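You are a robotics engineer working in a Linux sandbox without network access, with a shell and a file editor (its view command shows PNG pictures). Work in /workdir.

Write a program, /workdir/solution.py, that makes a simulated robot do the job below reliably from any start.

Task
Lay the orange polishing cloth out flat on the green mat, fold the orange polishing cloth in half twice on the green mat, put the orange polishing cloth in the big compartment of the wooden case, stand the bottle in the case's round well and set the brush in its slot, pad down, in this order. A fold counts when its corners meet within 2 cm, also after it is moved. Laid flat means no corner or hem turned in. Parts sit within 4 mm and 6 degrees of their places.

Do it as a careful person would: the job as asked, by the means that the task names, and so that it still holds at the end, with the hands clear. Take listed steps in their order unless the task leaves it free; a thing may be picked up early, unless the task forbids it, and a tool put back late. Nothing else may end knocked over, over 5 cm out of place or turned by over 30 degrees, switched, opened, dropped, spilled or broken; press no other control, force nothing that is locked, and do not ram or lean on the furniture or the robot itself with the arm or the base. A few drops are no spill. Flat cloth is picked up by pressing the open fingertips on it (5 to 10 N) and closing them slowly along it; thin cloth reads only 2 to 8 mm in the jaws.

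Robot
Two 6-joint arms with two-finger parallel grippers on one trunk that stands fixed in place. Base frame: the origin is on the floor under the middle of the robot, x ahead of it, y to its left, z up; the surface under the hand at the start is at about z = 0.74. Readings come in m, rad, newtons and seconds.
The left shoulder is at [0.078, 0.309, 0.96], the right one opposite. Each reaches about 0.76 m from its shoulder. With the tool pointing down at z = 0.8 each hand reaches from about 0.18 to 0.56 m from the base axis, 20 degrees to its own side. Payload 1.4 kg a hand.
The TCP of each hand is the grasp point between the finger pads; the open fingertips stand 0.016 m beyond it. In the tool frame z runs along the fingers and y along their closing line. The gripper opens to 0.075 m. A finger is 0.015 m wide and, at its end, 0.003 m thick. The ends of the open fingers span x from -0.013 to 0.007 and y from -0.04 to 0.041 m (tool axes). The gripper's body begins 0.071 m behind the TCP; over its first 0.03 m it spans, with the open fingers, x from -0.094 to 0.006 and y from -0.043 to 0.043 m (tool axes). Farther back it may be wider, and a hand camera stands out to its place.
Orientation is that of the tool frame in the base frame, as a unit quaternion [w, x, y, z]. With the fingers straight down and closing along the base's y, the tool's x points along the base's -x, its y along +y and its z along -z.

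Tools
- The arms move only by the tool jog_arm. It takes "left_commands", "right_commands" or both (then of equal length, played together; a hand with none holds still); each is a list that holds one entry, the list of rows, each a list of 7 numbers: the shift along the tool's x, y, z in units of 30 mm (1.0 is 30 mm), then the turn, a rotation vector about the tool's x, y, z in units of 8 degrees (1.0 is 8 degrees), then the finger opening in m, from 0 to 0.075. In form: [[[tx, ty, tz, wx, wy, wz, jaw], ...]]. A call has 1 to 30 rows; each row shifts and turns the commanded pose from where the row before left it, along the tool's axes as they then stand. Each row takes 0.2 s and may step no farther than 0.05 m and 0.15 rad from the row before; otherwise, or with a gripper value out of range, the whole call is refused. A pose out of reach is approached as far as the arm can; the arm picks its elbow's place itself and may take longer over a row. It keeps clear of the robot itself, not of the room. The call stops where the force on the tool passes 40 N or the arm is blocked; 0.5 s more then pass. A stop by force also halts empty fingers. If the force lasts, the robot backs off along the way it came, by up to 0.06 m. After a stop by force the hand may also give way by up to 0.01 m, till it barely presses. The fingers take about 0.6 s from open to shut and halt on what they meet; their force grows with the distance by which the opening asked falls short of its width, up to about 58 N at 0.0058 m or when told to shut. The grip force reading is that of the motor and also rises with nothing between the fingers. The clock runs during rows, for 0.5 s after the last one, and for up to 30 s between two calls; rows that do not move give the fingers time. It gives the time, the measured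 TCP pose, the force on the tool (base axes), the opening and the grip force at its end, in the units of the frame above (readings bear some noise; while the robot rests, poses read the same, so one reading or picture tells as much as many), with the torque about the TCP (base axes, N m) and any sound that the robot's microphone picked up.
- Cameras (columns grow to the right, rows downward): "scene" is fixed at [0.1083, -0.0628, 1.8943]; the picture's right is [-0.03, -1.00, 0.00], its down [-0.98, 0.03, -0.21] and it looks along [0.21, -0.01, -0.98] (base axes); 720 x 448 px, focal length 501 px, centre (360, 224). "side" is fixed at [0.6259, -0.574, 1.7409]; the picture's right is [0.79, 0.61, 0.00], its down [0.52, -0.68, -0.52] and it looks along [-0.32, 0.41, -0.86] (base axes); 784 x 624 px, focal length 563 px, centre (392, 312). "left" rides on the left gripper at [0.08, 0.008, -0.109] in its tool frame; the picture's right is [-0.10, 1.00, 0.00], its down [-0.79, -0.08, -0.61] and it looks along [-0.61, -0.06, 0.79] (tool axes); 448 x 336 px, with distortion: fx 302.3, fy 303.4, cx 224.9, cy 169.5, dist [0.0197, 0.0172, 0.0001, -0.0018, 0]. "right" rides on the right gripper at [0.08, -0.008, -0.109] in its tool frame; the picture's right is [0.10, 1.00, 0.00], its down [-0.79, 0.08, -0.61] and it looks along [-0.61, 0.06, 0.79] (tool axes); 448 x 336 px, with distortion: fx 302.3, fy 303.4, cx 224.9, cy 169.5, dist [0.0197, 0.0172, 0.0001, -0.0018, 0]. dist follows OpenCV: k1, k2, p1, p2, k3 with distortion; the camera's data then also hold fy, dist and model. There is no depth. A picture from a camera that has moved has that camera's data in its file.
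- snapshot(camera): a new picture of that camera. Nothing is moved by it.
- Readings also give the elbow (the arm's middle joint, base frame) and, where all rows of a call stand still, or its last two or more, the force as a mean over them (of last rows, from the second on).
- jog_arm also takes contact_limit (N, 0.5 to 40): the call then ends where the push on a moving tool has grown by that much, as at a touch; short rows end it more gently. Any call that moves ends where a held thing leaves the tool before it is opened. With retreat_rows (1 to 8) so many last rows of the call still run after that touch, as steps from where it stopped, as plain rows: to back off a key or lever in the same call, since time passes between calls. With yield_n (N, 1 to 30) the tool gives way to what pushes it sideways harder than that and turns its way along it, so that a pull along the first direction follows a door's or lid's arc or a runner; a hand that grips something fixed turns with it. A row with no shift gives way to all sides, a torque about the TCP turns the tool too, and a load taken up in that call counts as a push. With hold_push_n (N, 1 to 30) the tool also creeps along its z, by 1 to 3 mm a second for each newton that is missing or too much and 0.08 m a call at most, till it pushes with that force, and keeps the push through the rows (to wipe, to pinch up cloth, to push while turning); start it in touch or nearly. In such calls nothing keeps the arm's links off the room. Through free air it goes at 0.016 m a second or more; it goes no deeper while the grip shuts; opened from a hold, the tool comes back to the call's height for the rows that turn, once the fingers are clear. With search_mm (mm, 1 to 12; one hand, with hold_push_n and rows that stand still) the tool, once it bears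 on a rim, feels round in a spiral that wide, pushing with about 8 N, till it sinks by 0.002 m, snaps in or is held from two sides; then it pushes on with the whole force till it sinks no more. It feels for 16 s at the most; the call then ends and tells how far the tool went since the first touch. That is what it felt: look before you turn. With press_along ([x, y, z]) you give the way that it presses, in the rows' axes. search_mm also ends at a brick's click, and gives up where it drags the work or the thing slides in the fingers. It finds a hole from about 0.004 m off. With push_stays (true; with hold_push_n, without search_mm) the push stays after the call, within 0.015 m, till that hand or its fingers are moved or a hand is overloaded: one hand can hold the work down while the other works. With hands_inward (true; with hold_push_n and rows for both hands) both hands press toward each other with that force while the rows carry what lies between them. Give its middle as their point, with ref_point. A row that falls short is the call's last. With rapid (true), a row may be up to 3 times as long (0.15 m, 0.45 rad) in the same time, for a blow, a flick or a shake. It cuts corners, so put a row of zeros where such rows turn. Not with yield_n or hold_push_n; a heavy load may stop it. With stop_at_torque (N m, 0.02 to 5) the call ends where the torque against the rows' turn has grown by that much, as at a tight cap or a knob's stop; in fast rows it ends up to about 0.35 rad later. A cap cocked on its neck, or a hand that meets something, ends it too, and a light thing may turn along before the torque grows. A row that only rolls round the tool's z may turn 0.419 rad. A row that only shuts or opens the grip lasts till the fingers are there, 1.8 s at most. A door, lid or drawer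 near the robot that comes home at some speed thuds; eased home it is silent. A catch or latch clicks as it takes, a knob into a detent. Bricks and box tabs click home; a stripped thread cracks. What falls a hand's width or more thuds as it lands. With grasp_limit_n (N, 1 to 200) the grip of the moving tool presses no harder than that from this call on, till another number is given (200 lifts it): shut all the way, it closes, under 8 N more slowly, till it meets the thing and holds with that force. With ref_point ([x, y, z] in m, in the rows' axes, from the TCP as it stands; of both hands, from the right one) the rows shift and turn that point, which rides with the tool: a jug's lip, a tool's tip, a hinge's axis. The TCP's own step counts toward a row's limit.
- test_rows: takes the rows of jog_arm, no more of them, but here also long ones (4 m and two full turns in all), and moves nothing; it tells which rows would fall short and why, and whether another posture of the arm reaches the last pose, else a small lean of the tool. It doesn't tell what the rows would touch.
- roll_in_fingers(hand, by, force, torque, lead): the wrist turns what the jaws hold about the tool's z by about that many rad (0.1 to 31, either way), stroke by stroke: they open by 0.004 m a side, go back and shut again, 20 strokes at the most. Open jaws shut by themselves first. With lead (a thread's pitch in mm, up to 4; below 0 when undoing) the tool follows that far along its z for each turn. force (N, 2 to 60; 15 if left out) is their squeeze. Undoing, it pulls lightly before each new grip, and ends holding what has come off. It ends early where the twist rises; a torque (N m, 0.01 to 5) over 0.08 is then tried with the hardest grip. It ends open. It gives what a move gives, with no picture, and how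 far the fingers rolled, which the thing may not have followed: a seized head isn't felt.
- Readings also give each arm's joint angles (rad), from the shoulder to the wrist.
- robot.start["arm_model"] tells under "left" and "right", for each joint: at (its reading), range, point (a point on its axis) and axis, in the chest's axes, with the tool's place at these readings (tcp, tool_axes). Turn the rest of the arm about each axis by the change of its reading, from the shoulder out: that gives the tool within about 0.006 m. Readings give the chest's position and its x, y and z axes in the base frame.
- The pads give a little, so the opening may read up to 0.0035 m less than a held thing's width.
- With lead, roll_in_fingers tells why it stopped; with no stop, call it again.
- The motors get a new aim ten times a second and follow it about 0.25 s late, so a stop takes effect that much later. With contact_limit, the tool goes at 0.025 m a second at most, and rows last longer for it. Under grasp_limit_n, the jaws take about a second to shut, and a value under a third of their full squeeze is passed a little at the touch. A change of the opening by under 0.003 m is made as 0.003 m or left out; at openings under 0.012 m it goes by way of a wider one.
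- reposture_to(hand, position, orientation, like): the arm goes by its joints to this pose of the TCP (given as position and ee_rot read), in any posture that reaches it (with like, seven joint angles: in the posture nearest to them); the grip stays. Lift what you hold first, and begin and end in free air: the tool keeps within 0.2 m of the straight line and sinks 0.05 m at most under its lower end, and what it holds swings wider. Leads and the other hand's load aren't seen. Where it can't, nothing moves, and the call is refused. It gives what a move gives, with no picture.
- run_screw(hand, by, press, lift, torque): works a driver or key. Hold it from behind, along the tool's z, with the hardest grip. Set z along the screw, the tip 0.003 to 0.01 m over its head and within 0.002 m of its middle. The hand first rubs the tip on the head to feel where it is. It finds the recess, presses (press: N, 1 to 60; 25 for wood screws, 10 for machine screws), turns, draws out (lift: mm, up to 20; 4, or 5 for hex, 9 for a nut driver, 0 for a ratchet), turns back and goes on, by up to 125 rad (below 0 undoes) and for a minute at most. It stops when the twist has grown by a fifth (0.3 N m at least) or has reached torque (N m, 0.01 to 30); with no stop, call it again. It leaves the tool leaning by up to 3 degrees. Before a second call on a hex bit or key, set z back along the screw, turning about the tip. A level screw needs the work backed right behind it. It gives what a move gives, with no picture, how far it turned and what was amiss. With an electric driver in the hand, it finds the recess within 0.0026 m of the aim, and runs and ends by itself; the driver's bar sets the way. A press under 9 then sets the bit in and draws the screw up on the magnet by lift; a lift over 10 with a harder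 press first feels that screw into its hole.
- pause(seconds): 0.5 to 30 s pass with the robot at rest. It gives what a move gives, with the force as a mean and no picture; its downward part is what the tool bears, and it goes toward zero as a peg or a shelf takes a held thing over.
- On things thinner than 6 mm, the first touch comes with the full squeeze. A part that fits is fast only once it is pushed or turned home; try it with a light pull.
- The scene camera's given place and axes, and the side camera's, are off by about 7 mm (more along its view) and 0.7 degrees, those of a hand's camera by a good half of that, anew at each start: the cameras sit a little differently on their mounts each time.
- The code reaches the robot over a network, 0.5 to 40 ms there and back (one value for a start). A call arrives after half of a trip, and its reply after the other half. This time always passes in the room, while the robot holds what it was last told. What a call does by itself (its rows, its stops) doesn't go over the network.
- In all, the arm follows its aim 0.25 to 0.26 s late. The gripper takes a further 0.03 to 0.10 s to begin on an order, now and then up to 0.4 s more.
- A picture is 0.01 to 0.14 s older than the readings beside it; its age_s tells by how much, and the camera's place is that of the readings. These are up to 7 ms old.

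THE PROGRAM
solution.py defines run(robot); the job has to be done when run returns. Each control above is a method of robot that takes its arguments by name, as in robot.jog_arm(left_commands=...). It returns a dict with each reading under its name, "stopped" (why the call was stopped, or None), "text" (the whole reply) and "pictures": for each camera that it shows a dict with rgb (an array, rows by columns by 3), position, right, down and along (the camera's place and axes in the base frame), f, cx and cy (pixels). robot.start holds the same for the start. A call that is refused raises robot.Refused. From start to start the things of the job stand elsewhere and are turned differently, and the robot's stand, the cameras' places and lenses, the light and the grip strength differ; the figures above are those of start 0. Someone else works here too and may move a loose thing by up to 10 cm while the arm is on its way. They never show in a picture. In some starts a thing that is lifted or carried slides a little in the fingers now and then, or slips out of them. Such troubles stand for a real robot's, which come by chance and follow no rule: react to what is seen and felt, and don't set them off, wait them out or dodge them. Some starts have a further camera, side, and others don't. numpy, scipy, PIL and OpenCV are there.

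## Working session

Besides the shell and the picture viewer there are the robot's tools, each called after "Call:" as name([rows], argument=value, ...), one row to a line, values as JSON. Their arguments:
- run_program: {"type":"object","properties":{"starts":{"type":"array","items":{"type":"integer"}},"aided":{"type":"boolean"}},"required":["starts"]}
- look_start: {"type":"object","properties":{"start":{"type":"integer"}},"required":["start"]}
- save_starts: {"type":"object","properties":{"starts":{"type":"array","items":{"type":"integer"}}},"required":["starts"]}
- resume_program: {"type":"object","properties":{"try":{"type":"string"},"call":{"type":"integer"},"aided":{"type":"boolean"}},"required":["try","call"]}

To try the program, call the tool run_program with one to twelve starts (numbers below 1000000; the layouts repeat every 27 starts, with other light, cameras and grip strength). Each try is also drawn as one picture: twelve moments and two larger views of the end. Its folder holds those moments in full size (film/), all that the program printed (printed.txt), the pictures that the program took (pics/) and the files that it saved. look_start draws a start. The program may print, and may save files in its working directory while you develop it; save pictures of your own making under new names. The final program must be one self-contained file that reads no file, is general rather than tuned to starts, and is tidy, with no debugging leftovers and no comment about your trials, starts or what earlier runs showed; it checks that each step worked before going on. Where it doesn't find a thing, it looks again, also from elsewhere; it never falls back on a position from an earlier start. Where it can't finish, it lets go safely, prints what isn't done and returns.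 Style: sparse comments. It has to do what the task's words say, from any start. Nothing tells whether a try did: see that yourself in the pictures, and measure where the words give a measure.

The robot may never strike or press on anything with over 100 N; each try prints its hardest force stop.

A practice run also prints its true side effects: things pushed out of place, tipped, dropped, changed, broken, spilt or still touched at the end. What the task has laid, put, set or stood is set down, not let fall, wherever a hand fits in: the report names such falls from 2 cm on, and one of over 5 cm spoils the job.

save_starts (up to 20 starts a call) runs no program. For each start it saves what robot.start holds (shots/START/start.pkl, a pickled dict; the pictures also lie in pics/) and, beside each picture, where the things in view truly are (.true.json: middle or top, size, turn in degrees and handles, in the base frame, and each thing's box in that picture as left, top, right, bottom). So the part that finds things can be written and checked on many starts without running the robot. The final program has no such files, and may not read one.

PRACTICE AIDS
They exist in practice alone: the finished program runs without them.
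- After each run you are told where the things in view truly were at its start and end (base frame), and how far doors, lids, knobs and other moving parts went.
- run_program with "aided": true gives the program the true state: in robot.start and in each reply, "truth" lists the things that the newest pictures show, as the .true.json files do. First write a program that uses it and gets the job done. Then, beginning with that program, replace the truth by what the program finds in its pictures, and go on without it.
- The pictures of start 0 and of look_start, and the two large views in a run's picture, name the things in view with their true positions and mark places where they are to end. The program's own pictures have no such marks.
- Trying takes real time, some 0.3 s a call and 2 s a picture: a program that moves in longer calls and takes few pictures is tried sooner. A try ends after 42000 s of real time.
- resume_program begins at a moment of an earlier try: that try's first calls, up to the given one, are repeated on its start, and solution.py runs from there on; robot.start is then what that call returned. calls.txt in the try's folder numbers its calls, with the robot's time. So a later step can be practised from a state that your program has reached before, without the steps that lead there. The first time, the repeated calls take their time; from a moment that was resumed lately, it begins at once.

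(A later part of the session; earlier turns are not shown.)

```bash
cd /workdir && cat src/c_see.py src/e_fold.py src/exp37.py src/exp38.py
```

```text
# ---------------------------------------------------------------- seeing the cloth

SIDE = 0.25


def grow(mask, size):
    return cv2.dilate(mask.astype(np.uint8), np.ones((size, size), np.uint8)) > 0


def cloth_pixels(view):
    """Masks of the cloth and of the bare table or mat; everything else hides the table."""
    red, yellow, light = np.moveaxis(chroma(view.rgb) - view.wood, -1, 0)
    cloth = (red > 0.09 + 0.3 * np.maximum(yellow, 0)) & (light > -1.2)
    mat = red < -0.42
    border = grow(cloth, 5) & grow(mat, 5)
    cloth |= border & (red > -0.1) & (yellow > -0.25) & ~grow(~cloth & ~border & (np.abs(red) < 0.1), 3)
    bare = (mat | border | (np.abs(red - 0.3 * yellow) < 0.1) & (yellow > -0.17) & (light > -1.1)) & ~cloth
    return cloth & (view.hidden == 0), bare & (view.hidden == 0)


class Corner:
    """A bend of the outline, with straight lines fitted to both its sides."""

    def __init__(self, shape, index):
        ring, step = shape.ring, shape.spacing
        self.index = index
        self.sides, self.lengths, lines, rough, known = [], [], [], [], []
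        for sense in (1, -1):
            run = (index + sense * np.arange(int(0.27 / step))) % len(ring)
            near = slice(int(0.007 / step), int(0.034 / step))
            mean, along = fit_line(ring[run[near]])
            lines.append((mean, along))
            rough.append(np.std(cross(along, ring[run[near]] - mean)))
            known.append(shape.sure[run[:near.stop]].mean())
            length = 0.034
            while length < 0.26 and shape.sure[run[int(length / step)]]:
                points = ring[run[near.start:int((length + 0.008) / step)]]
                mean, along = fit_line(points)
                if np.abs(cross(along, points - mean)).max() > 0.002 + 0.015 * length:
                    break
                length += 0.008
            self.sides.append(lines[-1][1])
            self.lengths.append(length)
        (p, u), (q, v) = lines
        self.angle = np.arccos(np.clip(u @ v, -1, 1))
        self.xy = p + u * cross(q - p, v) / cross(u, v) if abs(cross(u, v)) > 0.3 else ring[index]
        self.inward = unit(u + v)
        self.blunt = np.linalg.norm(ring - self.xy, axis=1).min()
        self.rough, self.known = max(rough), min(known)
        self.cost = ((self.angle - np.pi / 2) / 0.17) ** 2 + (self.blunt / (0.001 + shape.grain)) ** 2
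        self.cost += (self.rough / 0.0007) ** 2 + 10 * (1 - self.known) + sum(0.03 / n for n in self.lengths)


def cross(a, b):
    return a[..., 0] * b[..., 1] - a[..., 1] * b[..., 0]


def fit_line(points):
    mean = points.mean(0)
    along = np.linalg.svd(points - mean, full_matrices=False)[2][0]
    return mean, along * np.sign(along @ (points[-1] - points[0]) + 1e-12)


class Shape:
    """The cloth's outline on the table, as these views show it."""

    def __init__(self, views, grid, hidden=(), height=0.001):
        self.grid, points = grid, grid.points(height)
        seen, free = [], []
        for view in views:
            cloth, bare = cloth_pixels(view)
            seen.append(view.sample(cv2.GaussianBlur(cloth.astype(np.float32), (0, 0), 0.6), points))
            free.append(view.sample(cv2.GaussianBlur(bare.astype(np.float32), (0, 0), 0.6), points))
        self.grain = min(norm(v.pos - points[len(points) // 2, len(points) // 2]) / v.K[0, 0] for v in views)
        self.bare = np.max(free, 0) > 0.5
        mask = (np.max(seen, 0) > 0.5) & ~self.bare
        for centre, half, _ in hidden:
            mask &= (np.abs(grid.xy - centre) > half).any(-1)
        self.mask = ndi.binary_fill_holes(largest(ndi.binary_opening(mask, iterations=1)))
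        self.area = self.mask.sum() * grid.step ** 2
        self.corners = []
        if self.area < 0.001:
            return
        self.centre = grid.xy[self.mask].mean(0)
        ring = cv2.findContours(self.mask.astype(np.uint8), cv2.RETR_EXTERNAL, cv2.CHAIN_APPROX_NONE)[0][0][:, 0, ::-1]
        ring = ndi.gaussian_filter1d(grid.origin + ring * grid.step, 1.0, axis=0, mode="wrap")
        run = np.r_[0, np.cumsum(np.linalg.norm(np.roll(ring, -1, 0) - ring, axis=1))]
        self.spacing = 0.001
        even = np.arange(0, run[-1], self.spacing)
        ring = np.stack([np.interp(even, run, np.r_[c, c[0]]) for c in ring.T], 1)
        self.ring = ring = ring if cross(ring, np.roll(ring, -1, 0)).sum() > 0 else ring[::-1]
        along = unit(np.roll(ring, -8, 0) - np.roll(ring, 8, 0))
        self.inward = np.c_[-along[:, 1], along[:, 0]]
        self.sure = grid.value(self.bare, ring - self.inward * (0.002 + 1.5 * self.grain)) > 0.5
        ahead, behind = unit(np.roll(ring, -18, 0) - ring), unit(ring - np.roll(ring, 18, 0))
        bend = np.arctan2(cross(behind, ahead), (behind * ahead).sum(1))
        peaks = np.nonzero((bend > 0.6) & (bend == ndi.maximum_filter1d(bend, 25, mode="wrap")))[0]
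        self.corners = sorted((Corner(self, i) for i in peaks), key=lambda c: c.cost)

    def box(self):
        """The four outermost points, by their signs along x and y, and how far the outline strays from their sides."""
        yaw = wrap(np.radians(cv2.minAreaRect(self.ring.astype(np.float32))[2]), np.pi / 2)
        keys = (1, 1), (-1, 1), (-1, -1), (1, -1)
        points = np.array([self.ring[np.argmax(self.ring @ way(yaw + heading(key)))] for key in keys])
        outside = cross(self.ring[:, None] - points, unit(np.roll(points, -1, 0) - points)).max(1)
        return dict(zip(keys, points)), np.abs(outside).max()

    def misfit(self, size):
        """The pose of the rectangle of this size that fits best, and the outline's greatest distance from it."""
        centre, half = self.centre, np.array(size) / 2
        yaw = wrap(np.radians(cv2.minAreaRect(self.ring.astype(np.float32))[2]), np.pi / 2)
        for _ in range(4):
            axes = rot([0, 0, yaw])[:2, :2]
            local = (self.ring - centre) @ axes
            over = np.abs(local) - half
            out = axes.T[np.argmax(over, 1)] * np.sign(local[np.arange(len(local)), np.argmax(over, 1)])[:, None]
            step = np.linalg.lstsq(np.c_[out, cross(self.ring - centre, out)], over.max(1), rcond=None)[0]
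            centre, yaw = centre + step[:2], yaw + step[2]
        blunt = [np.linalg.norm(local - half * key, axis=1).min() - self.grain for key in product((-1, 1), repeat=2)]
        return centre, yaw, max(np.abs(over.max(1)).max(), *blunt)


# ---------------------------------------------------------------- folding and packing the cloth

STRIP, SQUARE = (SIDE, SIDE / 2), (SIDE / 2, SIDE / 2)


def unmoved(rig, arm, shape):
    """Whether the hand's camera still finds the cloth where the survey did."""
    view = rig.look(arm)
    cloth, bare = (view.sample(mask, shape.grid.points(0.004)) > 0.5 for mask in cloth_pixels(view))
    depth = ndi.distance_transform_edt(shape.mask) - ndi.distance_transform_edt(~shape.mask)
    depth *= shape.grid.step
    wrong = bare & (depth > 0.012) | cloth & (depth < -0.012) & (depth > -0.03)
    print('   unmoved', arm.side, int(wrong.sum() * shape.grid.step ** 2 * 1e6))  # DEV
    return wrong.sum() * shape.grid.step ** 2 < 0.0005


def fold_once(rig, shape):
    """Both hands lift the cloth by its middle line, give it a quarter turn and lay one half on the other."""
    mat, places = rig.mat, {}
    centre, yaw, _ = shape.misfit((SIDE, SIDE))
    for arm, inset, least in ((rig.left, 0.014, 0.15), (rig.right, 0.028, 0.0)):
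        xy = centre + arm.sign * way(yaw + np.pi / 2) * (SIDE / 2 - inset)
        R = pinch_tool(rig, arm, xy, yaw - np.pi / 2, 0.3, least, rig.home(rig.other(arm)), [0])
        if R is None:
            print('   no tool', arm.side)  # DEV
            return False
        print('   tool %s yaw %.2f tilt %.2f' % (arm.side, facing(R), np.arccos(-R[2, 2])))  # DEV
        places[arm], arm.body = (xy, R), wrap(yaw - facing(R))
    if not hover(rig, places, GAP) or not all(unmoved(rig, arm, shape) for arm in places):
        return False
    if not pinch(rig, places, GAP, 7.0, rows=8):
        iron(rig, places)
        return False
    say(rig, 'pinched1')  # DEV
    span = between(rig) + 0.006

    def go(path, **options):
        carry(rig, {arm: [[*(xy + arm.sign * span / 2 * way(turn + np.pi / 2)), height, turn - arm.body]
                          for xy, height, turn in path] for arm in rig.arms}, least=(0.6, 0.2),
              skew=(-0.65, 0), **options)

    crease = mat.point(np.clip(0.5 - mat.centre[0], -0.018, -0.005), np.clip(-0.13 - mat.centre[1], -0.15, -0.015))
    left, turn = way(mat.yaw + np.pi / 2), mat.yaw + np.pi / 2
    middle = (tip(rig.left) + tip(rig.right))[:2] / 2
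    go([(middle, 0.135, yaw)], speed=0.1)
    go([(middle + (crease + 0.18 * left - middle) * t, 0.135, yaw + (turn - yaw) * t) for t in np.linspace(0, 1, 9)[1:]],
       speed=0.12, rest=4)
    say(rig, 'hang1')  # DEV
    arc = (0.165, 0.105), (0.11, 0.09), (0.06, 0.06), (0.025, 0.03), (0, 0.008)
    go([(crease + s * left, height, turn) for s, height in arc], speed=0.1, rest=1)
    all3(rig, 'f'); say(rig, 'down1')  # DEV
    for arm in rig.arms:
        arm.holding = 0.0
    rig.grip(rig.arms, 0.02, 2)
    go([(crease - s * left, height, turn) for s, height in ((0.035, 0.01), (0.045, 0.07))], speed=0.08)
    all3(rig, 'f')  # DEV
    return True


def nip(rig, arm, xy, inward, depth, least=0.0, within=0.015):
    """Takes all layers of a corner: the fingertips stand on the mat either side of it and sweep it up."""
    gap = min(OPEN, 2 * depth + (0.032 if least else 0.05))
    R = pinch_tool(rig, arm, xy + depth * inward, heading(inward), 0.3, least, flips=[0])
    if R is None or not hover(rig, {arm: (xy, R)}, gap):
        print('   no tool', arm.side)  # DEV
        return False
    seen = closer(rig, arm, xy, inward, within)
    if seen is None:
        return False
    print('   nip', arm.side, 'miss', mm(np.sort(np.linalg.norm(own(rig)[:, :2] - seen[0], axis=1))), 'yaw %.2f tilt %.2f' % (facing(R), np.arccos(-R[2, 2])))  # DEV
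    return pinch(rig, {arm: (seen[0] + depth * inward, R)}, gap, 5.0, rows=7)


def fold_twice(rig, shape, deep=0.01, shallow=0.013):
    """Hangs the strip by its near end, draws its tail out on the mat and brings the held end back on to it."""
    left, right, mat = rig.left, rig.right, rig.mat
    corners, yaw = shape.box()[0], shape.misfit(STRIP)[1]
    depth = {left: deep, right: shallow}
    if not nip(rig, left, corners[-1, 1], way(yaw - np.pi / 4), deep):
        return False
    shot(rig, left, 'f')  # DEV
    rig.move({left: reach(rig, left, tip(left)[:2], 0.012, facing(left.aim[1]), 0.6, 0.7)}, speed=0.1)
    shot(rig, left, 'f'); say(rig, 'free corners held')  # DEV
    if not nip(rig, right, corners[-1, -1] + 0.015 * way(yaw + np.pi / 2), way(yaw + np.pi / 4), shallow, 0.4, 0.03):
        return False
    shot(rig, right, 'f'); say(rig, 'held2', shape=None)  # DEV
    return lay_double(rig, depth, yaw)


def lay_double(rig, depth, yaw):
    left, right, mat = rig.left, rig.right, rig.mat

    span = between(rig) + 0.004
    print('    span', mm(span))  # DEV

    def go(ends, path, **options):
        ahead, middle = heading(ends[left] - ends[right]) - np.pi / 2, (ends[left] + ends[right]) / 2
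        carry(rig, {arm: [[*(middle + (s + 0.012) * way(ahead) + arm.sign * span / 2 * way(ahead + np.pi / 2)), height,
                           ahead - arm.sign * np.pi / 4] for s, height in path] for arm in rig.arms},
              least=0.62, skew=0.65, **options)
        print('    apart', mm(apart({a: a.aim for a in rig.arms})), [a.force.round(0).tolist() for a in rig.arms])  # DEV

    middle = (tip(left) + tip(right))[:2] / 2 - 0.012 * way(yaw)
    go({arm: middle + arm.sign * SIDE / 4 * way(yaw + np.pi / 2) for arm in rig.arms}, [(0.01, 0.06), (0.05, 0.16)], speed=0.15)
    x, y = np.clip(0.38 - mat.centre[0], -0.115, -0.05), np.clip(-0.02 - mat.centre[1], -0.09, 0.09)
    ends = {arm: mat.point(x, y + arm.sign * SIDE / 4) for arm in rig.arms}
    go(ends, [(-0.065, 0.245)], speed=0.15, rest=4)
    say(rig, 'hang2')  # DEV
    go(ends, [(-0.01, 0.19), (0.12, 0.085)], speed=0.12)
    corners = survey(rig).box()[0]
    ends = {arm: corners[-1, arm.sign] for arm in rig.arms}
    say(rig, 'far %s' % [mm(xy - mat.centre) for xy in ends.values()], True)  # DEV
    go(ends, [(0.11, 0.09), (0.07, 0.06), (0.03, 0.04)], speed=0.1)
    all3(rig, 'f'); say(rig, 'near', ends=[ends[left], ends[right]])  # DEV
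    go(ends, [(0.0, 0.018)], speed=0.08, rest=1)
    all3(rig, 'f'); say(rig, 'down')  # DEV
    ahead = heading(ends[left] - ends[right]) - np.pi / 2
    right.holding = 0.0
    rig.grip([right], 0.03, 3)
    carry(rig, {right: [[*(tip(right)[:2] - 0.02 * way(ahead + np.pi / 4)), 0.07, ahead + np.pi / 4]]}, least=0.55, skew=0.6, speed=0.1)
    rig.park(right)
    inward = way(ahead - np.pi / 4)
    R = tool(heading(inward), 0.6)
    rig.move({left: tipped(ends[left] + depth[left] * inward, 0.012, R)}, speed=0.1, rest=1)
    all3(rig, 'f'); say(rig, 'down L')  # DEV
    left.holding = 0.0
    rig.grip([left], 0.045, 4)
    rig.move({left: [tipped(ends[left] + s * inward, h, R) for s, h in ((0.0, 0.014), (-0.02, 0.07))]}, speed=0.1)
    all3(rig, 'f'); say(rig, 'free')  # DEV
    return True
def fold2(rig, shape, lift=0.06, slope=0.26, pull=0.002, spread=0.0, arc=((0.17, 0.125), (0.165, 0.10), (0.11, 0.09), (0.06, 0.06), (0.025, 0.03), (0, 0.012)), lean=0.3):
    L, R_ = rig.left, rig.right
    centre, yaw, m = shape.misfit(STRIP)
    left, ahead = way(yaw + np.pi / 2), way(yaw)
    xy = centre - left * (SIDE / 4 - 0.008)
    R = tool(yaw + np.pi / 2, 0.6)
    hover(rig, {R_: (xy, R)}, GAP)
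    pinch(rig, {R_: (xy, R)}, GAP, 7.0, rows=8)
    rig.move({R_: tipped(xy, lift, tool(yaw + np.pi / 2, 0.45))}, speed=0.08)
    spot, RL = xy + 0.09 * left, tool(yaw - np.pi / 2, 0.84)
    rig.swing({L: tipped(spot + 0.04 * left, 0.09, RL)}, jaw=0.06)
    rig.move({L: [tipped(spot + 0.02 * left, 0.045, RL), tipped(spot, 0.028, RL)]}, speed=0.1, rest=1)
    all3(rig, 'f'); say(rig, 'ridge')
    rig.grip([L], 0, 6)
    L.holding = 0.0007
    all3(rig, 'f'); say(rig, 'both')
    mid = (tip(L) + tip(R_)) / 2
    hold = {a: (a.pose[0] + a.pose[1] @ POINT - at(mid, mid[2]) + a.sign * pull / 2 * np.r_[left, 0], a.pose[1]) for a in rig.arms}
    def go(path, wide=0.0, **o):
        goals = {a: [] for a in rig.arms}
        for c, h, ln in path:
            T = rot(-ln * np.r_[left, 0]) @ rot(slope * np.r_[ahead, 0])
            for a, (d, R) in hold.items():
                p = at(c, h) + T @ d + a.sign * wide * np.r_[left, 0]
                R = T @ rot(a.sign * spread * np.r_[ahead, 0]) @ R
                goals[a].append((p - R @ POINT, R))
        ok = rig.move(goals, **o)
        print('   ok', ok, mm(apart({a: a.aim for a in rig.arms})), mm([tip(a)[2] for a in rig.arms]), np.round([min(a.margin(p) for p in goals[a]) for a in rig.arms], 2))
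    mid = mid[:2]
    go([(mid, 0.065, 0), (mid, 0.125, lean)], speed=0.1, rest=2)
    all3(rig, 'f'); say(rig, 'hang')
    crease = mid - 0.125 * ahead
    go([(crease + s * ahead, h, lean) for s, h in arc[:-2]], speed=0.1, rest=1)
    all3(rig, 'f'); say(rig, 'half')
    go([(crease + s * ahead, h, lean) for s, h in arc[-2:]], speed=0.1, rest=1)
    all3(rig, 'f'); say(rig, 'down')
    for arm in rig.arms: arm.holding = 0.0
    rig.grip(rig.arms, 0.024, 2)
    go([(crease - s * ahead, h, lean) for s, h in ((0.035, 0.018), (0.045, 0.07))], speed=0.08)
    go([(crease, 0.12, 0)], 0.06)
    closeups(rig, 'TWICE')
    c = own(rig); print('   SPREAD', mm(np.linalg.norm(c[:, None] - c, axis=2).max()))
def main(robot):
    global LIMIT
    LIMIT = 3000
    rig = begin(robot)
    fold2(rig, survey(rig))
def wedge(xy, ahead, lean, gap, height=0.0, inner=False):
    """Left hand closing along `ahead`; its lower (or upper) fingertip at xy."""
    R = rot(-lean * np.r_[way(ahead + np.pi / 2), 0]) @ tool(ahead - np.pi / 2)
    toe = np.array([-0.003, (gap / 2 if not inner else -gap / 2), TIP])
    if (R @ toe - R @ [-0.003, 0, TIP]) @ np.r_[way(ahead), 0] * (1 if inner else -1) < 0: toe[1] *= -1
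    return (at(xy, height) - R @ toe, R), toe
def grip_a(rig, edge, ahead, g0=0.05, stack=0.006, push=5):
    L, d = rig.left, way(ahead)
    inner = edge + (g0 - 0.008) * d
    def pose(g, h=0.0):
        lean = np.arcsin(min(stack / (g + 0.003), 0.55))
        return wedge(inner, ahead, lean, g, min(stack, np.sin(lean) * (g + 0.003)) + h, True)
    def row(g, f):
        p, toe = pose(g)
        return L.pressing(p, f, toe), g
    rig.swing({L: pose(g0, 0.05)[0]}, jaw=g0)
    rig.move({L: pose(g0, 0.006)[0]}, speed=0.1)
    rig.send({L: [row(g0, f) for f in (0, push / 2, push, push)]})
    all3(rig, 'f')
    rig.send({L: [row(g, push) for g in np.arange(g0 - 0.004, 0.024, -0.004)]})
    all3(rig, 'f'); say(rig, 'mid')
    rig.send({L: [row(g, push) for g in np.arange(0.022, 0.011, -0.004)] + [(row(0.006, push)[0], 0)] * 2})
    all3(rig, 'f'); say(rig, 'shut')
def grip_b(rig, edge, ahead, lean=0.75, gap=0.04, depth=0.025):
    L, R_, d = rig.left, rig.right, way(ahead)
    spot = edge + 0.085 * d - 0.02 * way(ahead + np.pi / 2)
    R = tool(ahead + np.pi / 2, 0.6)
    rig.swing({R_: tipped(spot, 0.06, R)}, jaw=0)
    rig.move({R_: tipped(spot, 0.012, R)}, speed=0.1)
    rig.send({R_: [(R_.pressing(tipped(spot, 0.006, R), 4), 0)] * 2})
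    print('   apart', mm(apart({R_: R_.aim, L: wedge(edge + depth * d, ahead, lean, gap)[0]})))
    rig.swing({L: wedge(edge - 0.015 * d, ahead, lean, gap, 0.06)[0]}, jaw=gap)
    rig.move({L: [wedge(edge - 0.012 * d, ahead, lean, gap, h)[0] for h in (0.012, 0.002)]}, speed=0.1, rest=1)
    all3(rig, 'f')
    rig.move({L: wedge(edge + depth * d, ahead, lean, gap, 0.001)[0]}, speed=0.04, rest=1)
    all3(rig, 'f'); say(rig, 'mid')
    rig.send({L: [(L.nominal(wedge(edge + depth * d, ahead, lean, g, 0.002)[0]), g) for g in np.arange(gap - 0.006, 0.011, -0.006)]})
    rig.grip([L], 0)
    all3(rig, 'f'); say(rig, 'shut')
    rig.move({R_: tipped(spot - 0.02 * way(ahead + np.pi / 2), 0.06, R)}, speed=0.1)
def lay_in(rig, ahead):
    L, case = rig.left, rig.case
    yaw = wrap(heading(case.R[:, 0]), np.pi)
    def pose(xy, h, lean, yaw=yaw): return tipped(xy, h, rot(-lean * np.r_[way(yaw + np.pi / 2), 0]) @ tool(yaw - np.pi / 2))
    t = tip(L)[:2]
    rig.move({L: [pose(t, 0.03, 0.5, ahead), pose(t + 0.05 * way(ahead), 0.135, 0.4, ahead)]}, speed=0.1, rest=2)
    all3(rig, 'f'); say(rig, 'hang')
    rig.park(rig.right)
    P = lambda x: case.point(BAY + [x, 0])
    rig.move({L: [pose(t + 0.05 * way(ahead), 0.16, 0.5), pose(P(0.11), 0.16, 0.7), pose(P(0.11), 0.115, 0.7)]}, speed=0.15, rest=2)
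    say(rig, 'over'); shot(rig, L, 'f'); shot(rig, 'side', 'f')
    rig.move({L: [pose(P(x), h, l) for x, h, l in ((0.065, 0.105, 0.55), (0.015, 0.072, 0.4), (-0.02, 0.042, 0.3), (-0.043, 0.024, 0.3))]}, speed=0.1, rest=1)
    say(rig, 'down'); shot(rig, L, 'f'); shot(rig, 'side', 'f')
    rig.grip([L], 0.018, 2)
    shot(rig, L, 'f')
    rig.move({L: [pose(P(x), h, 0.3) for x, h in ((-0.055, 0.026), (-0.075, 0.045), (-0.075, 0.1))]}, speed=0.08)
    shot(rig, L, 'f')
    closeups(rig, 'PACKED')
    c = own(rig); print('   SPREAD', mm(np.linalg.norm(c[:, None] - c, axis=2).max()), 'in bay', mm(c[:, :2] - P(0)))
def main(robot):
    global LIMIT
    LIMIT = 3000
    rig = begin(robot)
    locate_case(rig)
    shape = survey(rig)
    centre, yaw, m = shape.misfit(SQUARE)
    edge = centre + way(yaw) * np.percentile((shape.ring - centre) @ way(yaw), 10)
    print('   square', mm(centre - rig.mat.centre), yaw, mm(m), mm(edge - rig.mat.centre))
    rig.swing({rig.right: tipped(edge + 0.03 * way(yaw) - 0.17 * way(yaw + np.pi / 2), 0.05, tool(yaw + np.pi / 2, 0.8))})
    GRIP(rig, edge, yaw)
    lay_in(rig, yaw)
GRIP = grip_a
```

```bash
cd /workdir && sed -n 372,468p src/a_core.py; cat src/d_spread.py src/dev.py
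```

```text
class Mat:
    """The mat is the common reference of all cameras and both arms."""

    def __init__(self, centre, yaw):
        self.centre, self.yaw = np.array(centre, float), yaw
        self.R = rot([0, 0, yaw])

    def point(self, x, y):
        return self.centre + self.R[:2, :2] @ [x, y]

    def local(self, xy):
        return (np.asarray(xy)[..., :2] - self.centre) @ self.R[:2, :2]

    def misfit(self, pos, R, rays):
        """Miss of each ray from the nearest edge, in pixels, and its slope by a twist of the camera."""
        d = rays @ R.T
        P = pos + d * ((TABLE - pos[2]) / np.minimum(d[:, 2], -1e-3))[:, None]
        local = self.local(P)
        over = np.abs(local) - MAT_HALF
        axis, n = np.argmax(over, 1), np.arange(len(P))
        out, along = self.R.T[axis] * np.sign(local[n, axis])[:, None], self.R.T[1 - axis]
        m = np.cross(P - out * over[n, axis][:, None] - pos, along)
        far = np.linalg.norm(m, axis=1, keepdims=True)
        scale = 302 * np.sign((m * out).sum(1))[:, None]
        return (m * d * scale / far).sum(1), np.c_[np.cross(d, along), np.cross(d, m)] * scale / far

    def table_colour(self, views):
        grid = Grid(self.centre, 0.3, 0.004)
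        over = (np.abs(self.local(grid.xy)) - MAT_HALF).max(-1)
        ring = (over > 0.015) & (over < 0.08) & (self.local(grid.xy)[..., 0] > -0.1)
        seen = np.vstack([v.sample(chroma(v.rgb), grid.points(), np.nan)[ring] for v in views])
        seen = seen[np.isfinite(seen[:, 0])]
        return np.median(seen[(seen[:, 0] > 0.08) & (seen[:, 0] < 0.42) & (seen[:, 2] > 4.3)], 0)

    def align(self, view):
        """Corrects the pose of a fixed camera."""
        rays = view.rays(mat_edge(view))
        if len(rays) < 30:
            return
        pos, R, x = view.pos, view.R, np.zeros(6)
        sigma = np.repeat([0.012, 0.012], 3)
        for k in range(10):
            r, J = self.misfit(pos + x[:3], rot(x[3:]) @ R, rays)
            Jw = J / (0.3 * (1 + (r / max(0.4, 10 * 0.5 ** k)) ** 2))[:, None]
            x -= np.linalg.solve(J.T @ Jw + np.diag(1 / sigma ** 2), Jw.T @ r + x / sigma ** 2)
        view.pos, view.R = pos + x[:3], rot(x[3:]) @ R


def find_mat(views):
    fits = []
    for view in views:
        grid = Grid([0.5, 0.0], 0.6, 0.004)
        seen = largest(ndi.binary_opening(view.sample(greenness(view.rgb)[2], grid.points()) > 0.5))
        if seen.sum() * grid.step ** 2 < 0.5 * 4 * MAT_HALF.prod():
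            continue
        centre, size, angle = cv2.minAreaRect(grid.xy[seen].astype(np.float32))
        if np.abs(np.sort(size) - 2 * MAT_HALF).max() < 0.025:
            yaw = np.radians(angle) + (np.pi / 2 if size[0] > size[1] else 0)
            fits.append([*centre, wrap(yaw, np.pi)])
    if fits:
        x, y, yaw = np.mean(fits, 0)
        return Mat([x, y], yaw)
    return None


# ---------------------------------------------------------------- motion

class Rig:
    """Both arms and all cameras, in the frame that the mat defines."""

    def __init__(self, robot):
        self.robot = robot
        self.left, self.right = self.arms = [Arm(side, robot.start) for side in ("left", "right")]
        self.fixed = {name: None for name in ("scene", "side") if name in robot.start["pictures"]}
        self.mat = self.case = None
        self.wood = {}
        self.obstacles = []

    def other(self, arm):
        return self.left if arm is self.right else self.right

    def send(self, plan, **options):
        """Plays lists of (nominal pose, jaw); returns whether all of it was carried out."""
        steps = [{arm: own[min(i, len(own) - 1)] for arm, own in plan.items()}
                 for i in range(max(len(own) for own in plan.values()))]
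        resumed = 0
        while steps:
            rows, reached = {arm: [] for arm in plan}, []
            done = 0
            while done < len(steps) and len(reached) < 30:
                parts = 1
                for arm, ((p, R), _) in steps[done].items():
                    p0, R0 = arm.command
                    parts = max(parts, np.ceil(max(norm(p - p0) / 0.048, norm(rotvec(R0.T @ R)) / 0.145)))
                for arm, (pose, arm.jaw) in steps[done].items():
                    (p0, R0), (p, R) = arm.command, blend(arm.command, pose, 1 / parts)
                    row = np.r_[R0.T @ (p - p0) / 0.03, np.degrees(rotvec(R0.T @ R)) / 8]


# ---------------------------------------------------------------- spreading the cloth

HEM = 0.008
ONE_LAYER = 0.0025


def survey(rig):
    views = rig.overview()
    shape = Shape(views, Grid(rig.mat.point(0, -0.1), 0.48, 0.0015), rig.obstacles)
    keep(rig, 'survey', views)  # DEV
    return shape


def lane(rig):
    """Where across the mat both arms work best."""
    return np.clip(-rig.mat.centre[1], -0.035, 0.035)


def inside(xy, inward, closing, gap):
    """The spot nearest to a corner at which both open fingertips stand on the cloth."""
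    sides = [way(heading(inward) + turn) for turn in (-np.pi / 4, np.pi / 4)]
    return xy + sum(u * (HEM + 0.003 * abs(cross(u, closing)) + gap / 2 * abs(u @ closing)) for u in sides)


def closer(rig, arm, xy, inward, within=0.015):
    """The corner near `xy` as the hand's camera shows it, or None if there is no cloth there."""
    view = rig.look(arm)
    close = Shape([view], Grid(xy, 0.09, 0.0007), rig.obstacles)
    keep(rig, 'close', [view], xy=xy, corner=True)  # DEV
    if close.area < 0.001 or np.linalg.norm(close.ring - xy, axis=1).min() > within + 0.005:
        return None
    for c in close.corners:
        if norm(c.xy - xy) < within and c.known > 0.5 and c.blunt < 0.01:
            return c.xy, c.inward
    return close.ring[np.argmin(np.linalg.norm(close.ring - xy, axis=1))], inward


def take(rig, corners, gap=GAP, slack=0.7, single=False):
    """Each arm pinches its corner (xy, inward, turn), the ridge being turned from the corner's middle line."""
    depth = dict.fromkeys(corners, 0.0)

    def places(arms):
        found = {}
        for arm in arms:
            xy, inward, turn = corners[arm]
            xy, ridge = xy + depth[arm] * inward, heading(inward) + turn
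            R = pinch_tool(rig, arm, inside(xy, inward, way(ridge + np.pi / 2), gap), ridge, slack,
                           0.3 * (len(corners) - 1))
            if R is None:
                print('   no tool', arm.side, mm(xy - rig.mat.centre))  # DEV
                return None
            found[arm] = inside(xy, inward, R[:2, 1], gap), R
            arm.body = wrap(heading(inward) - facing(R))
        return found

    corners = dict(corners)
    for attempt in range(3):
        arms = [arm for arm in corners if not arm.holding]
        plan = places(arms)
        if plan is None or not hover(rig, {arm: ((xy + corners[arm][0]) / 2, R) for arm, (xy, R) in plan.items()}, gap):
            return False
        for arm in arms:
            seen = closer(rig, arm, *corners[arm][:2])
            if seen is None:
                print('   not there')  # DEV
                return False
            corners[arm] = (*seen, corners[arm][2])
        plan = places(arms)
        if plan is None:
            return False
        pinch(rig, plan, gap)
        for arm in arms: d = np.linalg.norm(_data[-1]['own'][:, :2] - corners[arm][0], axis=1); print('   take', arm.side, mm(corners[arm][0] - rig.mat.centre), 'c%d miss %d' % (d.argmin(), 1000 * d.min()), 'body %.1f tilt %.2f gap %d' % (arm.body, np.arccos(-plan[arm][1][2, 2]), gap * 1000), 'w %d' % (arm.width * 1e4))  # DEV
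        again = [arm for arm in arms if not arm.holding or single and attempt < 2 and arm.width > ONE_LAYER]
        if not again:
            return True
        gap += 0.01 * any(not arm.holding for arm in again)
        for arm in again:
            depth[arm] += 0.02 * bool(arm.holding)
        let_go(rig, again, gap)
    return False


def release(rig, arms):
    let_go(rig, arms)
    rig.park(*arms)


def trail(rig, arm, length=0.33):
    """Lets the cloth hang from one hand and draws it out on the table, its tail towards the other arm."""
    mat, s = rig.mat, arm.sign
    start = mat.point(-0.10, -0.12 * s + (s < 0) * 0.04)
    start[1] = np.clip(start[1], -0.16, 0.06)
    along = unit([0.42, 0.9 * s])
    yaw = heading(-along) - arm.body
    here = tip(arm)
    carry(rig, {arm: [[*(here[:2] + start) / 2, length - 0.05, yaw], [*start, length + 0.02, yaw]]}, rest=2)
    carry(rig, {arm: [[*(start + along * 0.13), length - 0.08, yaw],
                      [*(start + along * (length + 0.04)), 0.035 + 0.015 * s, yaw]]}, speed=0.15, least=0.45)


def sweep(rig, span, path, inward, across=None, **options):
    """Takes both hands abreast through waypoints (x on the mat, height)."""
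    across = lane(rig) if across is None else across
    carry(rig, {arm: [[*rig.mat.point(x, across + arm.sign * span / 2), height, -arm.sign * inward - arm.body]
                      for x, height in path] for arm in rig.arms}, **options)


def between(rig):
    return norm((tip(rig.left) - tip(rig.right))[:2])


def draw(rig, span, inward, start, end, height):
    """Lets the cloth hang between both hands and draws it down on the mat."""
    sweep(rig, min(between(rig), span), [(0.0, 0.22)], inward, least=0.4)
    sweep(rig, span, [(start, 0.225)], inward, least=0.4, rest=2)
    say(rig, '  hang %.3f of %.3f' % (between(rig), span))  # DEV
    sweep(rig, span, [(start + 0.4 * (end - start), 0.165), (end, height)], inward, speed=0.15, least=0.4)


def lay_away(rig, inward):
    draw(rig, between(rig) + 0.012, inward, -0.16, 0.085, 0.015)


def lay_flat(rig, span):
    """Draws the cloth towards the robot; the hands touch down moving back, or the near hem would turn under."""
    draw(rig, span, np.pi / 4, min(0.18, 0.71 - rig.mat.centre[0]), -0.081, 0.027)
    sweep(rig, span, [(-0.076, 0.012), (-0.059, 0.006)], np.pi / 4, speed=0.08, least=0.4)
    places = {arm: (tip(arm)[:2], pinch_tool(rig, arm, tip(arm)[:2], facing(arm.aim[1]), 0.3, 0.3)) for arm in rig.arms}
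    if all(R is not None for _, R in places.values()):
        iron(rig, places, shift=rig.mat.R[:2, :2] @ [-0.044, 0])


def first_hold(rig, shape, tried):
    for c, arm in product(shape.corners, (rig.right, rig.left)):
        fresh = all(norm(c.xy - xy) > 0.015 for xy in tried)
        if fresh and c.known > 0.5 and pinch_tool(rig, arm, c.xy + 0.03 * c.inward, heading(c.inward)) is not None:
            tried.append(c.xy)
            return take(rig, {arm: (c.xy, c.inward, 0)}, 0.04)
    tried.clear()
    return False


def open_out(rig, holder):
    """From any hold to the farthest corner, from there to a neighbouring one; then lays the cloth down by these two.
    Returns whether its near edge is the one that was dragged, and so the clean one."""
    trail(rig, holder)
    free, shape, grip = rig.other(holder), survey(rig), tip(holder)[:2]
    far = np.linalg.norm(shape.ring - grip, axis=1)
    say(rig, 'trail %s far %.3f' % (holder.side, far.max()))  # DEV
    tails = [(c.xy, c.inward) for c in shape.corners if norm(c.xy - grip) > far.max() - 0.03]
    xy, inward = tails[0] if tails else (shape.ring[np.argmax(far)], shape.inward[np.argmax(far)])
    if not take(rig, {free: (xy, inward, 0)}, 0.036):
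        return False
    lay_away(rig, np.pi / 2)
    release(rig, [holder])
    holder, free = free, holder
    shape, grip = survey(rig), tip(holder)[:2]
    say(rig, 'folded')  # DEV
    print('   corners', [(mm(c.xy - rig.mat.centre), mm(norm(c.xy - grip)), round(float(c.cost), 1), round(float(max(u @ unit(grip - c.xy) for u in c.sides)), 2), 'T' if np.linalg.norm(own(rig)[:, :2] - c.xy, axis=1).min() < 0.01 else '') for c in shape.corners[:3]])  # DEV
    near = [c for c in shape.corners if 0.14 < norm(c.xy - grip) < 0.26 and c.xy[0] < grip[0] - 0.07]
    if not near:
        return False
    c = near[0]
    edge = max(c.sides, key=lambda u: u @ (grip - c.xy))
    clean = norm(c.xy - grip) > 0.185 and c.cost < 12 and edge @ unit(grip - c.xy) > 0.93
    if not take(rig, {free: (c.xy, c.inward, np.pi / 4 * np.sign(cross(c.inward, grip - c.xy)))}, single=True):
        return False
    clean = clean and max(arm.width for arm in rig.arms) < ONE_LAYER
    print('   clean', clean, mm(between(rig)))  # DEV
    if clean:
        lay_flat(rig, min(between(rig) + 0.025, 0.228))
    else:
        lay_away(rig, np.pi / 4)
    release(rig, rig.arms)
    return not clean


def stretch(rig, shape):
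    """Drags the corners, two opposite ones at a time, to where those of the flat cloth belong."""
    centre = np.array([-0.008, lane(rig)])
    done, misfits = None, []
    for _ in range(4):
        misfits.append(shape.misfit((SIDE, SIDE))[2])
        corners, _ = shape.box()
        moves = {key: rig.mat.point(*(centre + np.array(key) * (SIDE / 2 + 0.002))) - xy for key, xy in corners.items()}
        say(rig, '  stretch misfit %d moves %d' % (1000 * misfits[-1], 1000 * max(map(norm, moves.values()))))  # DEV
        if is_flat(rig, shape) or len(misfits) > 2 and misfits[-1] > 0.5 * misfits[-3]:
            break
        k = -done if done else max((1, -1), key=lambda k: max(moves[-k, 1] @ [-k, 1], moves[k, -1] @ [k, -1]))
        stroke(rig, {arm: (corners[key] - 0.014 * np.array(key), corners[key] - 0.014 * np.array(key) + moves[key], 3.0)
                     for arm, key in ((rig.left, (-k, 1)), (rig.right, (k, -1)))})
        shape, done = survey(rig), k
    return shape


def is_flat(rig, shape):
    centre, yaw, misfit = shape.misfit((SIDE, SIDE))
    return (misfit < 0.0065 and abs(yaw - rig.mat.yaw) < 0.12 and abs(rig.mat.local(centre)[1] - lane(rig)) < 0.02
            and (np.abs(rig.mat.local(shape.ring)) < MAT_HALF).all())


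def relay(rig, shape, dragged):
    """Takes a half spread cloth by its near edge and lays it anew; turned over if that edge is in doubt."""
    corners, _ = shape.box()
    near, depth = corners[-1, 1] - corners[-1, -1], min(norm(corners[1, s] - corners[-1, s]) for s in (1, -1))
    clean = norm(near) > 0.22 and (dragged or depth > 0.24) and all(
        any(norm(c.xy - corners[-1, s]) < 0.012 and c.cost < 12 for c in shape.corners) for s in (1, -1))
    say(rig, 'relay clean %s' % clean)  # DEV
    holds = {arm: (corners[-1, arm.sign], way(heading(near) - np.pi / 2 - arm.sign * np.pi / 4), -arm.sign * np.pi / 4)
             for arm in rig.arms}
    taken = take(rig, holds, slack=0.4)
    clean = clean and max(arm.width for arm in rig.arms) < ONE_LAYER
    if taken and clean:
        lay_flat(rig, min(between(rig) + 0.02, 0.238))
    elif taken:
        lay_away(rig, np.pi / 4)
    release(rig, rig.arms)
    return taken and not clean


def spread(rig):
    tried, relays, dragged = [], 0, False
    for _ in range(40):
        try:
            holder = next((arm for arm in rig.arms if arm.holding), None)
            if holder:
                release(rig, [rig.other(holder)])
                relays, dragged = 0, open_out(rig, holder)
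                continue
            rig.park()
            shape = survey(rig)
            say(rig, 'free area %.2f stray %d' % (shape.area / SIDE ** 2, 1000 * shape.box()[1]))  # DEV
            if shape.area > 0.8 * SIDE ** 2 and shape.box()[1] < 0.012 and not dragged:
                shape = stretch(rig, shape)
            if is_flat(rig, shape):
                return shape
            if shape.area > 0.6 * SIDE ** 2 and relays < 4:
                relays, dragged = relays + 1, relay(rig, shape, dragged)
            else:
                first_hold(rig, shape, tried)
        except Slipped as slip:
            print(slip)  # DEV
            dragged = False
    raise Failed("the cloth would not lie flat")


# ---- DEV
import pickle, base64, time as _time
np.set_printoptions(precision=3, suppress=True, linewidth=170)
import builtins
def print(*a, **k):
    with open('log.txt', 'a') as f: builtins.print(*a, file=f, **k)
LIMIT = 600
class Spy:
    def __init__(s, robot):
        s.r = robot; s.start = robot.start; s.Refused = robot.Refused; s.truth = {}; s.n = 0; s.t = 0
        s.note(robot.start)
    def note(s, r):
        for x in r.get('truth', []): s.truth[x['name']] = x
        s.t = r.get('time', s.t)
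    def __getattr__(s, k):
        def f(**kw):
            if s.t > LIMIT: raise Failed('dev limit')
            r = getattr(s.r, k)(**kw); s.n += 1; s.note(r)
            if k == 'jog_arm':
                for l in r['text'].split('\n'):
                    if 'out of reach' in l: print('   !', s.n, l[:170])
                if r['stopped'] and 'contact_limit' not in kw: print('   ! stopped', s.n, r['stopped'])
            return r
        return f
def tru(rig, P):
    P = np.array(P, float); m = np.array(rig.robot.truth['green mat']['top'])
    P[..., :2] = (P[..., :2] - m[:2]) @ rig.mat.R[:2, :2].T + rig.mat.centre
    return P
def own(rig): return tru(rig, rig.robot.truth['orange polishing cloth']['own_corners'])
def mm(v): return np.round(np.asarray(v) * 1000).astype(int).tolist()
_states = {}
def checkpoint(rig, **extra):
    _states[rig.robot.n] = dict(mat=(rig.mat.centre, rig.mat.yaw), fixed=rig.fixed, wood=rig.wood, obstacles=rig.obstacles, extra=extra, truth=dict(rig.robot.truth),
        arms=[(a.error, a.command, a.jaw, a.holding, a.body) for a in rig.arms])
    pickle.dump(_states, open('state.pkl', 'wb'))
def say(rig, what, look=False, **extra):
    if look: keep(rig, what, rig.overview()[::-1])
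    checkpoint(rig, **extra)
    t = rig.robot.truth.get('orange polishing cloth')
    if t is None or what in ('over', 'stowed', 'cal'): print('[%d %.0fs] %s' % (rig.robot.n, rig.robot.t, what)); return
    print('[%d %.0fs] %s open %.2f top %d' % (rig.robot.n, rig.robot.t, what, t['lies_open'], 1000 * (t['top_z'] - TABLE)),
          str(mm(own(rig) - at(rig.mat.centre))).replace(' ', ''), 'w', mm([a.width * 10 for a in rig.arms]))
    if t['top_z'] < 0.7: raise Failed('fell')
def begin(robot):
    rig = Rig(Spy(robot))
    if RESUME:
        now = np.r_[rig.left.reading[0], rig.right.reading[0]]
        def off(z):
            a, b = z[1]['truth'].get('orange polishing cloth'), rig.robot.truth.get('orange polishing cloth')
            return norm(np.r_[z[1]['arms'][0][1][0], z[1]['arms'][1][1][0]] - now) + (norm(np.array(a['own_corners']) - b['own_corners']) if b else 0)
        n, s = min(pickle.loads(base64.b64decode(RESUME)), key=off)
        if 'orange polishing cloth' not in rig.robot.truth:
            rig.robot.snapshot(camera='scene'); n, s = min(pickle.loads(base64.b64decode(RESUME)), key=off); n += 1
        rig.mat = Mat(*s['mat']); rig.fixed = s['fixed']; rig.robot.n = n
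        rig.robot.truth = {**s['truth'], **rig.robot.truth}
        for a, z in zip(rig.arms, s['arms']): a.error, a.command, a.jaw, a.holding, a.body = z
        rig.wood, rig.obstacles = s['wood'], s['obstacles']
        rig.extra = s['extra']
    else:
        rig.calibrate(); say(rig, 'cal')
    return rig
def run(robot):
    try: main(robot)
    except Exception:
        import traceback; print('EXC', traceback.format_exc().strip().split('\n')[-1], [(f.name, f.lineno) for f in traceback.extract_tb(__import__('sys').exc_info()[2])][1:-2])
_data = []
def keep(rig, label, views, **extra):
    t = rig.robot.truth.get('orange polishing cloth')
    _data.append(dict(label=label, n=rig.robot.n, views=[dict(v.__dict__) for v in views], mat=(rig.mat.centre, rig.mat.yaw), own=own(rig) if t else None,
                      truth=dict(rig.robot.truth), tips=[tip(a) if a.holding else None for a in rig.arms], **extra))
    pickle.dump(_data[-1], open('d%03d.pkl' % len(_data), 'wb'))
def tell(rig, what, thing, view=None):
    name = {'Bottle': 'cleaner bottle', 'Brush': 'record brush', 'Case': 'wooden case'}[type(thing).__name__]
    t = rig.robot.truth.get(name)
    if view is not None: keep(rig, what, [view], thing=(type(thing).__name__, thing.p, thing.R))
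    if t is None: print('  [%d] %s %s' % (rig.robot.n, what, name), mm(thing.p), 's%.2f' % thing.score); return
    c = thing.p + thing.R[:, 2] * {'Bottle': 0.049, 'Brush': 0.015, 'Case': 0.018}[type(thing).__name__]
    T = tru(rig, t['centre'])
    cs = rig.robot.truth.get('wooden case')
    print('  [%d] %-9s %-6s err %s s%.2f tilt %.1f/%s yaw %.1f/%s' % (rig.robot.n, what, name.split()[-1], np.round((c - T) * 1000, 1), thing.score, np.degrees(np.arccos(min(1, thing.R[2, 2]))), t['tilt'],
          np.degrees(heading(thing.R[:, 0]) - rig.mat.yaw), t['yaw'] + 90), 'in case', mm(np.array(t['centre']) - [*cs['centre'][:2], TABLE]) if cs else '')
def shot(rig, arm, label): keep(rig, label, [rig.look(arm)])
def all3(rig, label, third='side'):
    for cam in (rig.left, rig.right, third if third in rig.fixed else 'scene'): shot(rig, cam, label)
def closeups(rig, what):
    rig.park(); views = rig.overview()[::-1]
    c = at(tru(rig, rig.robot.truth['orange polishing cloth']['centre']))
    keep(rig, what, views + [inspect(rig, rig.left, c, 0.17)])
    rig.park(); say(rig, what)
```

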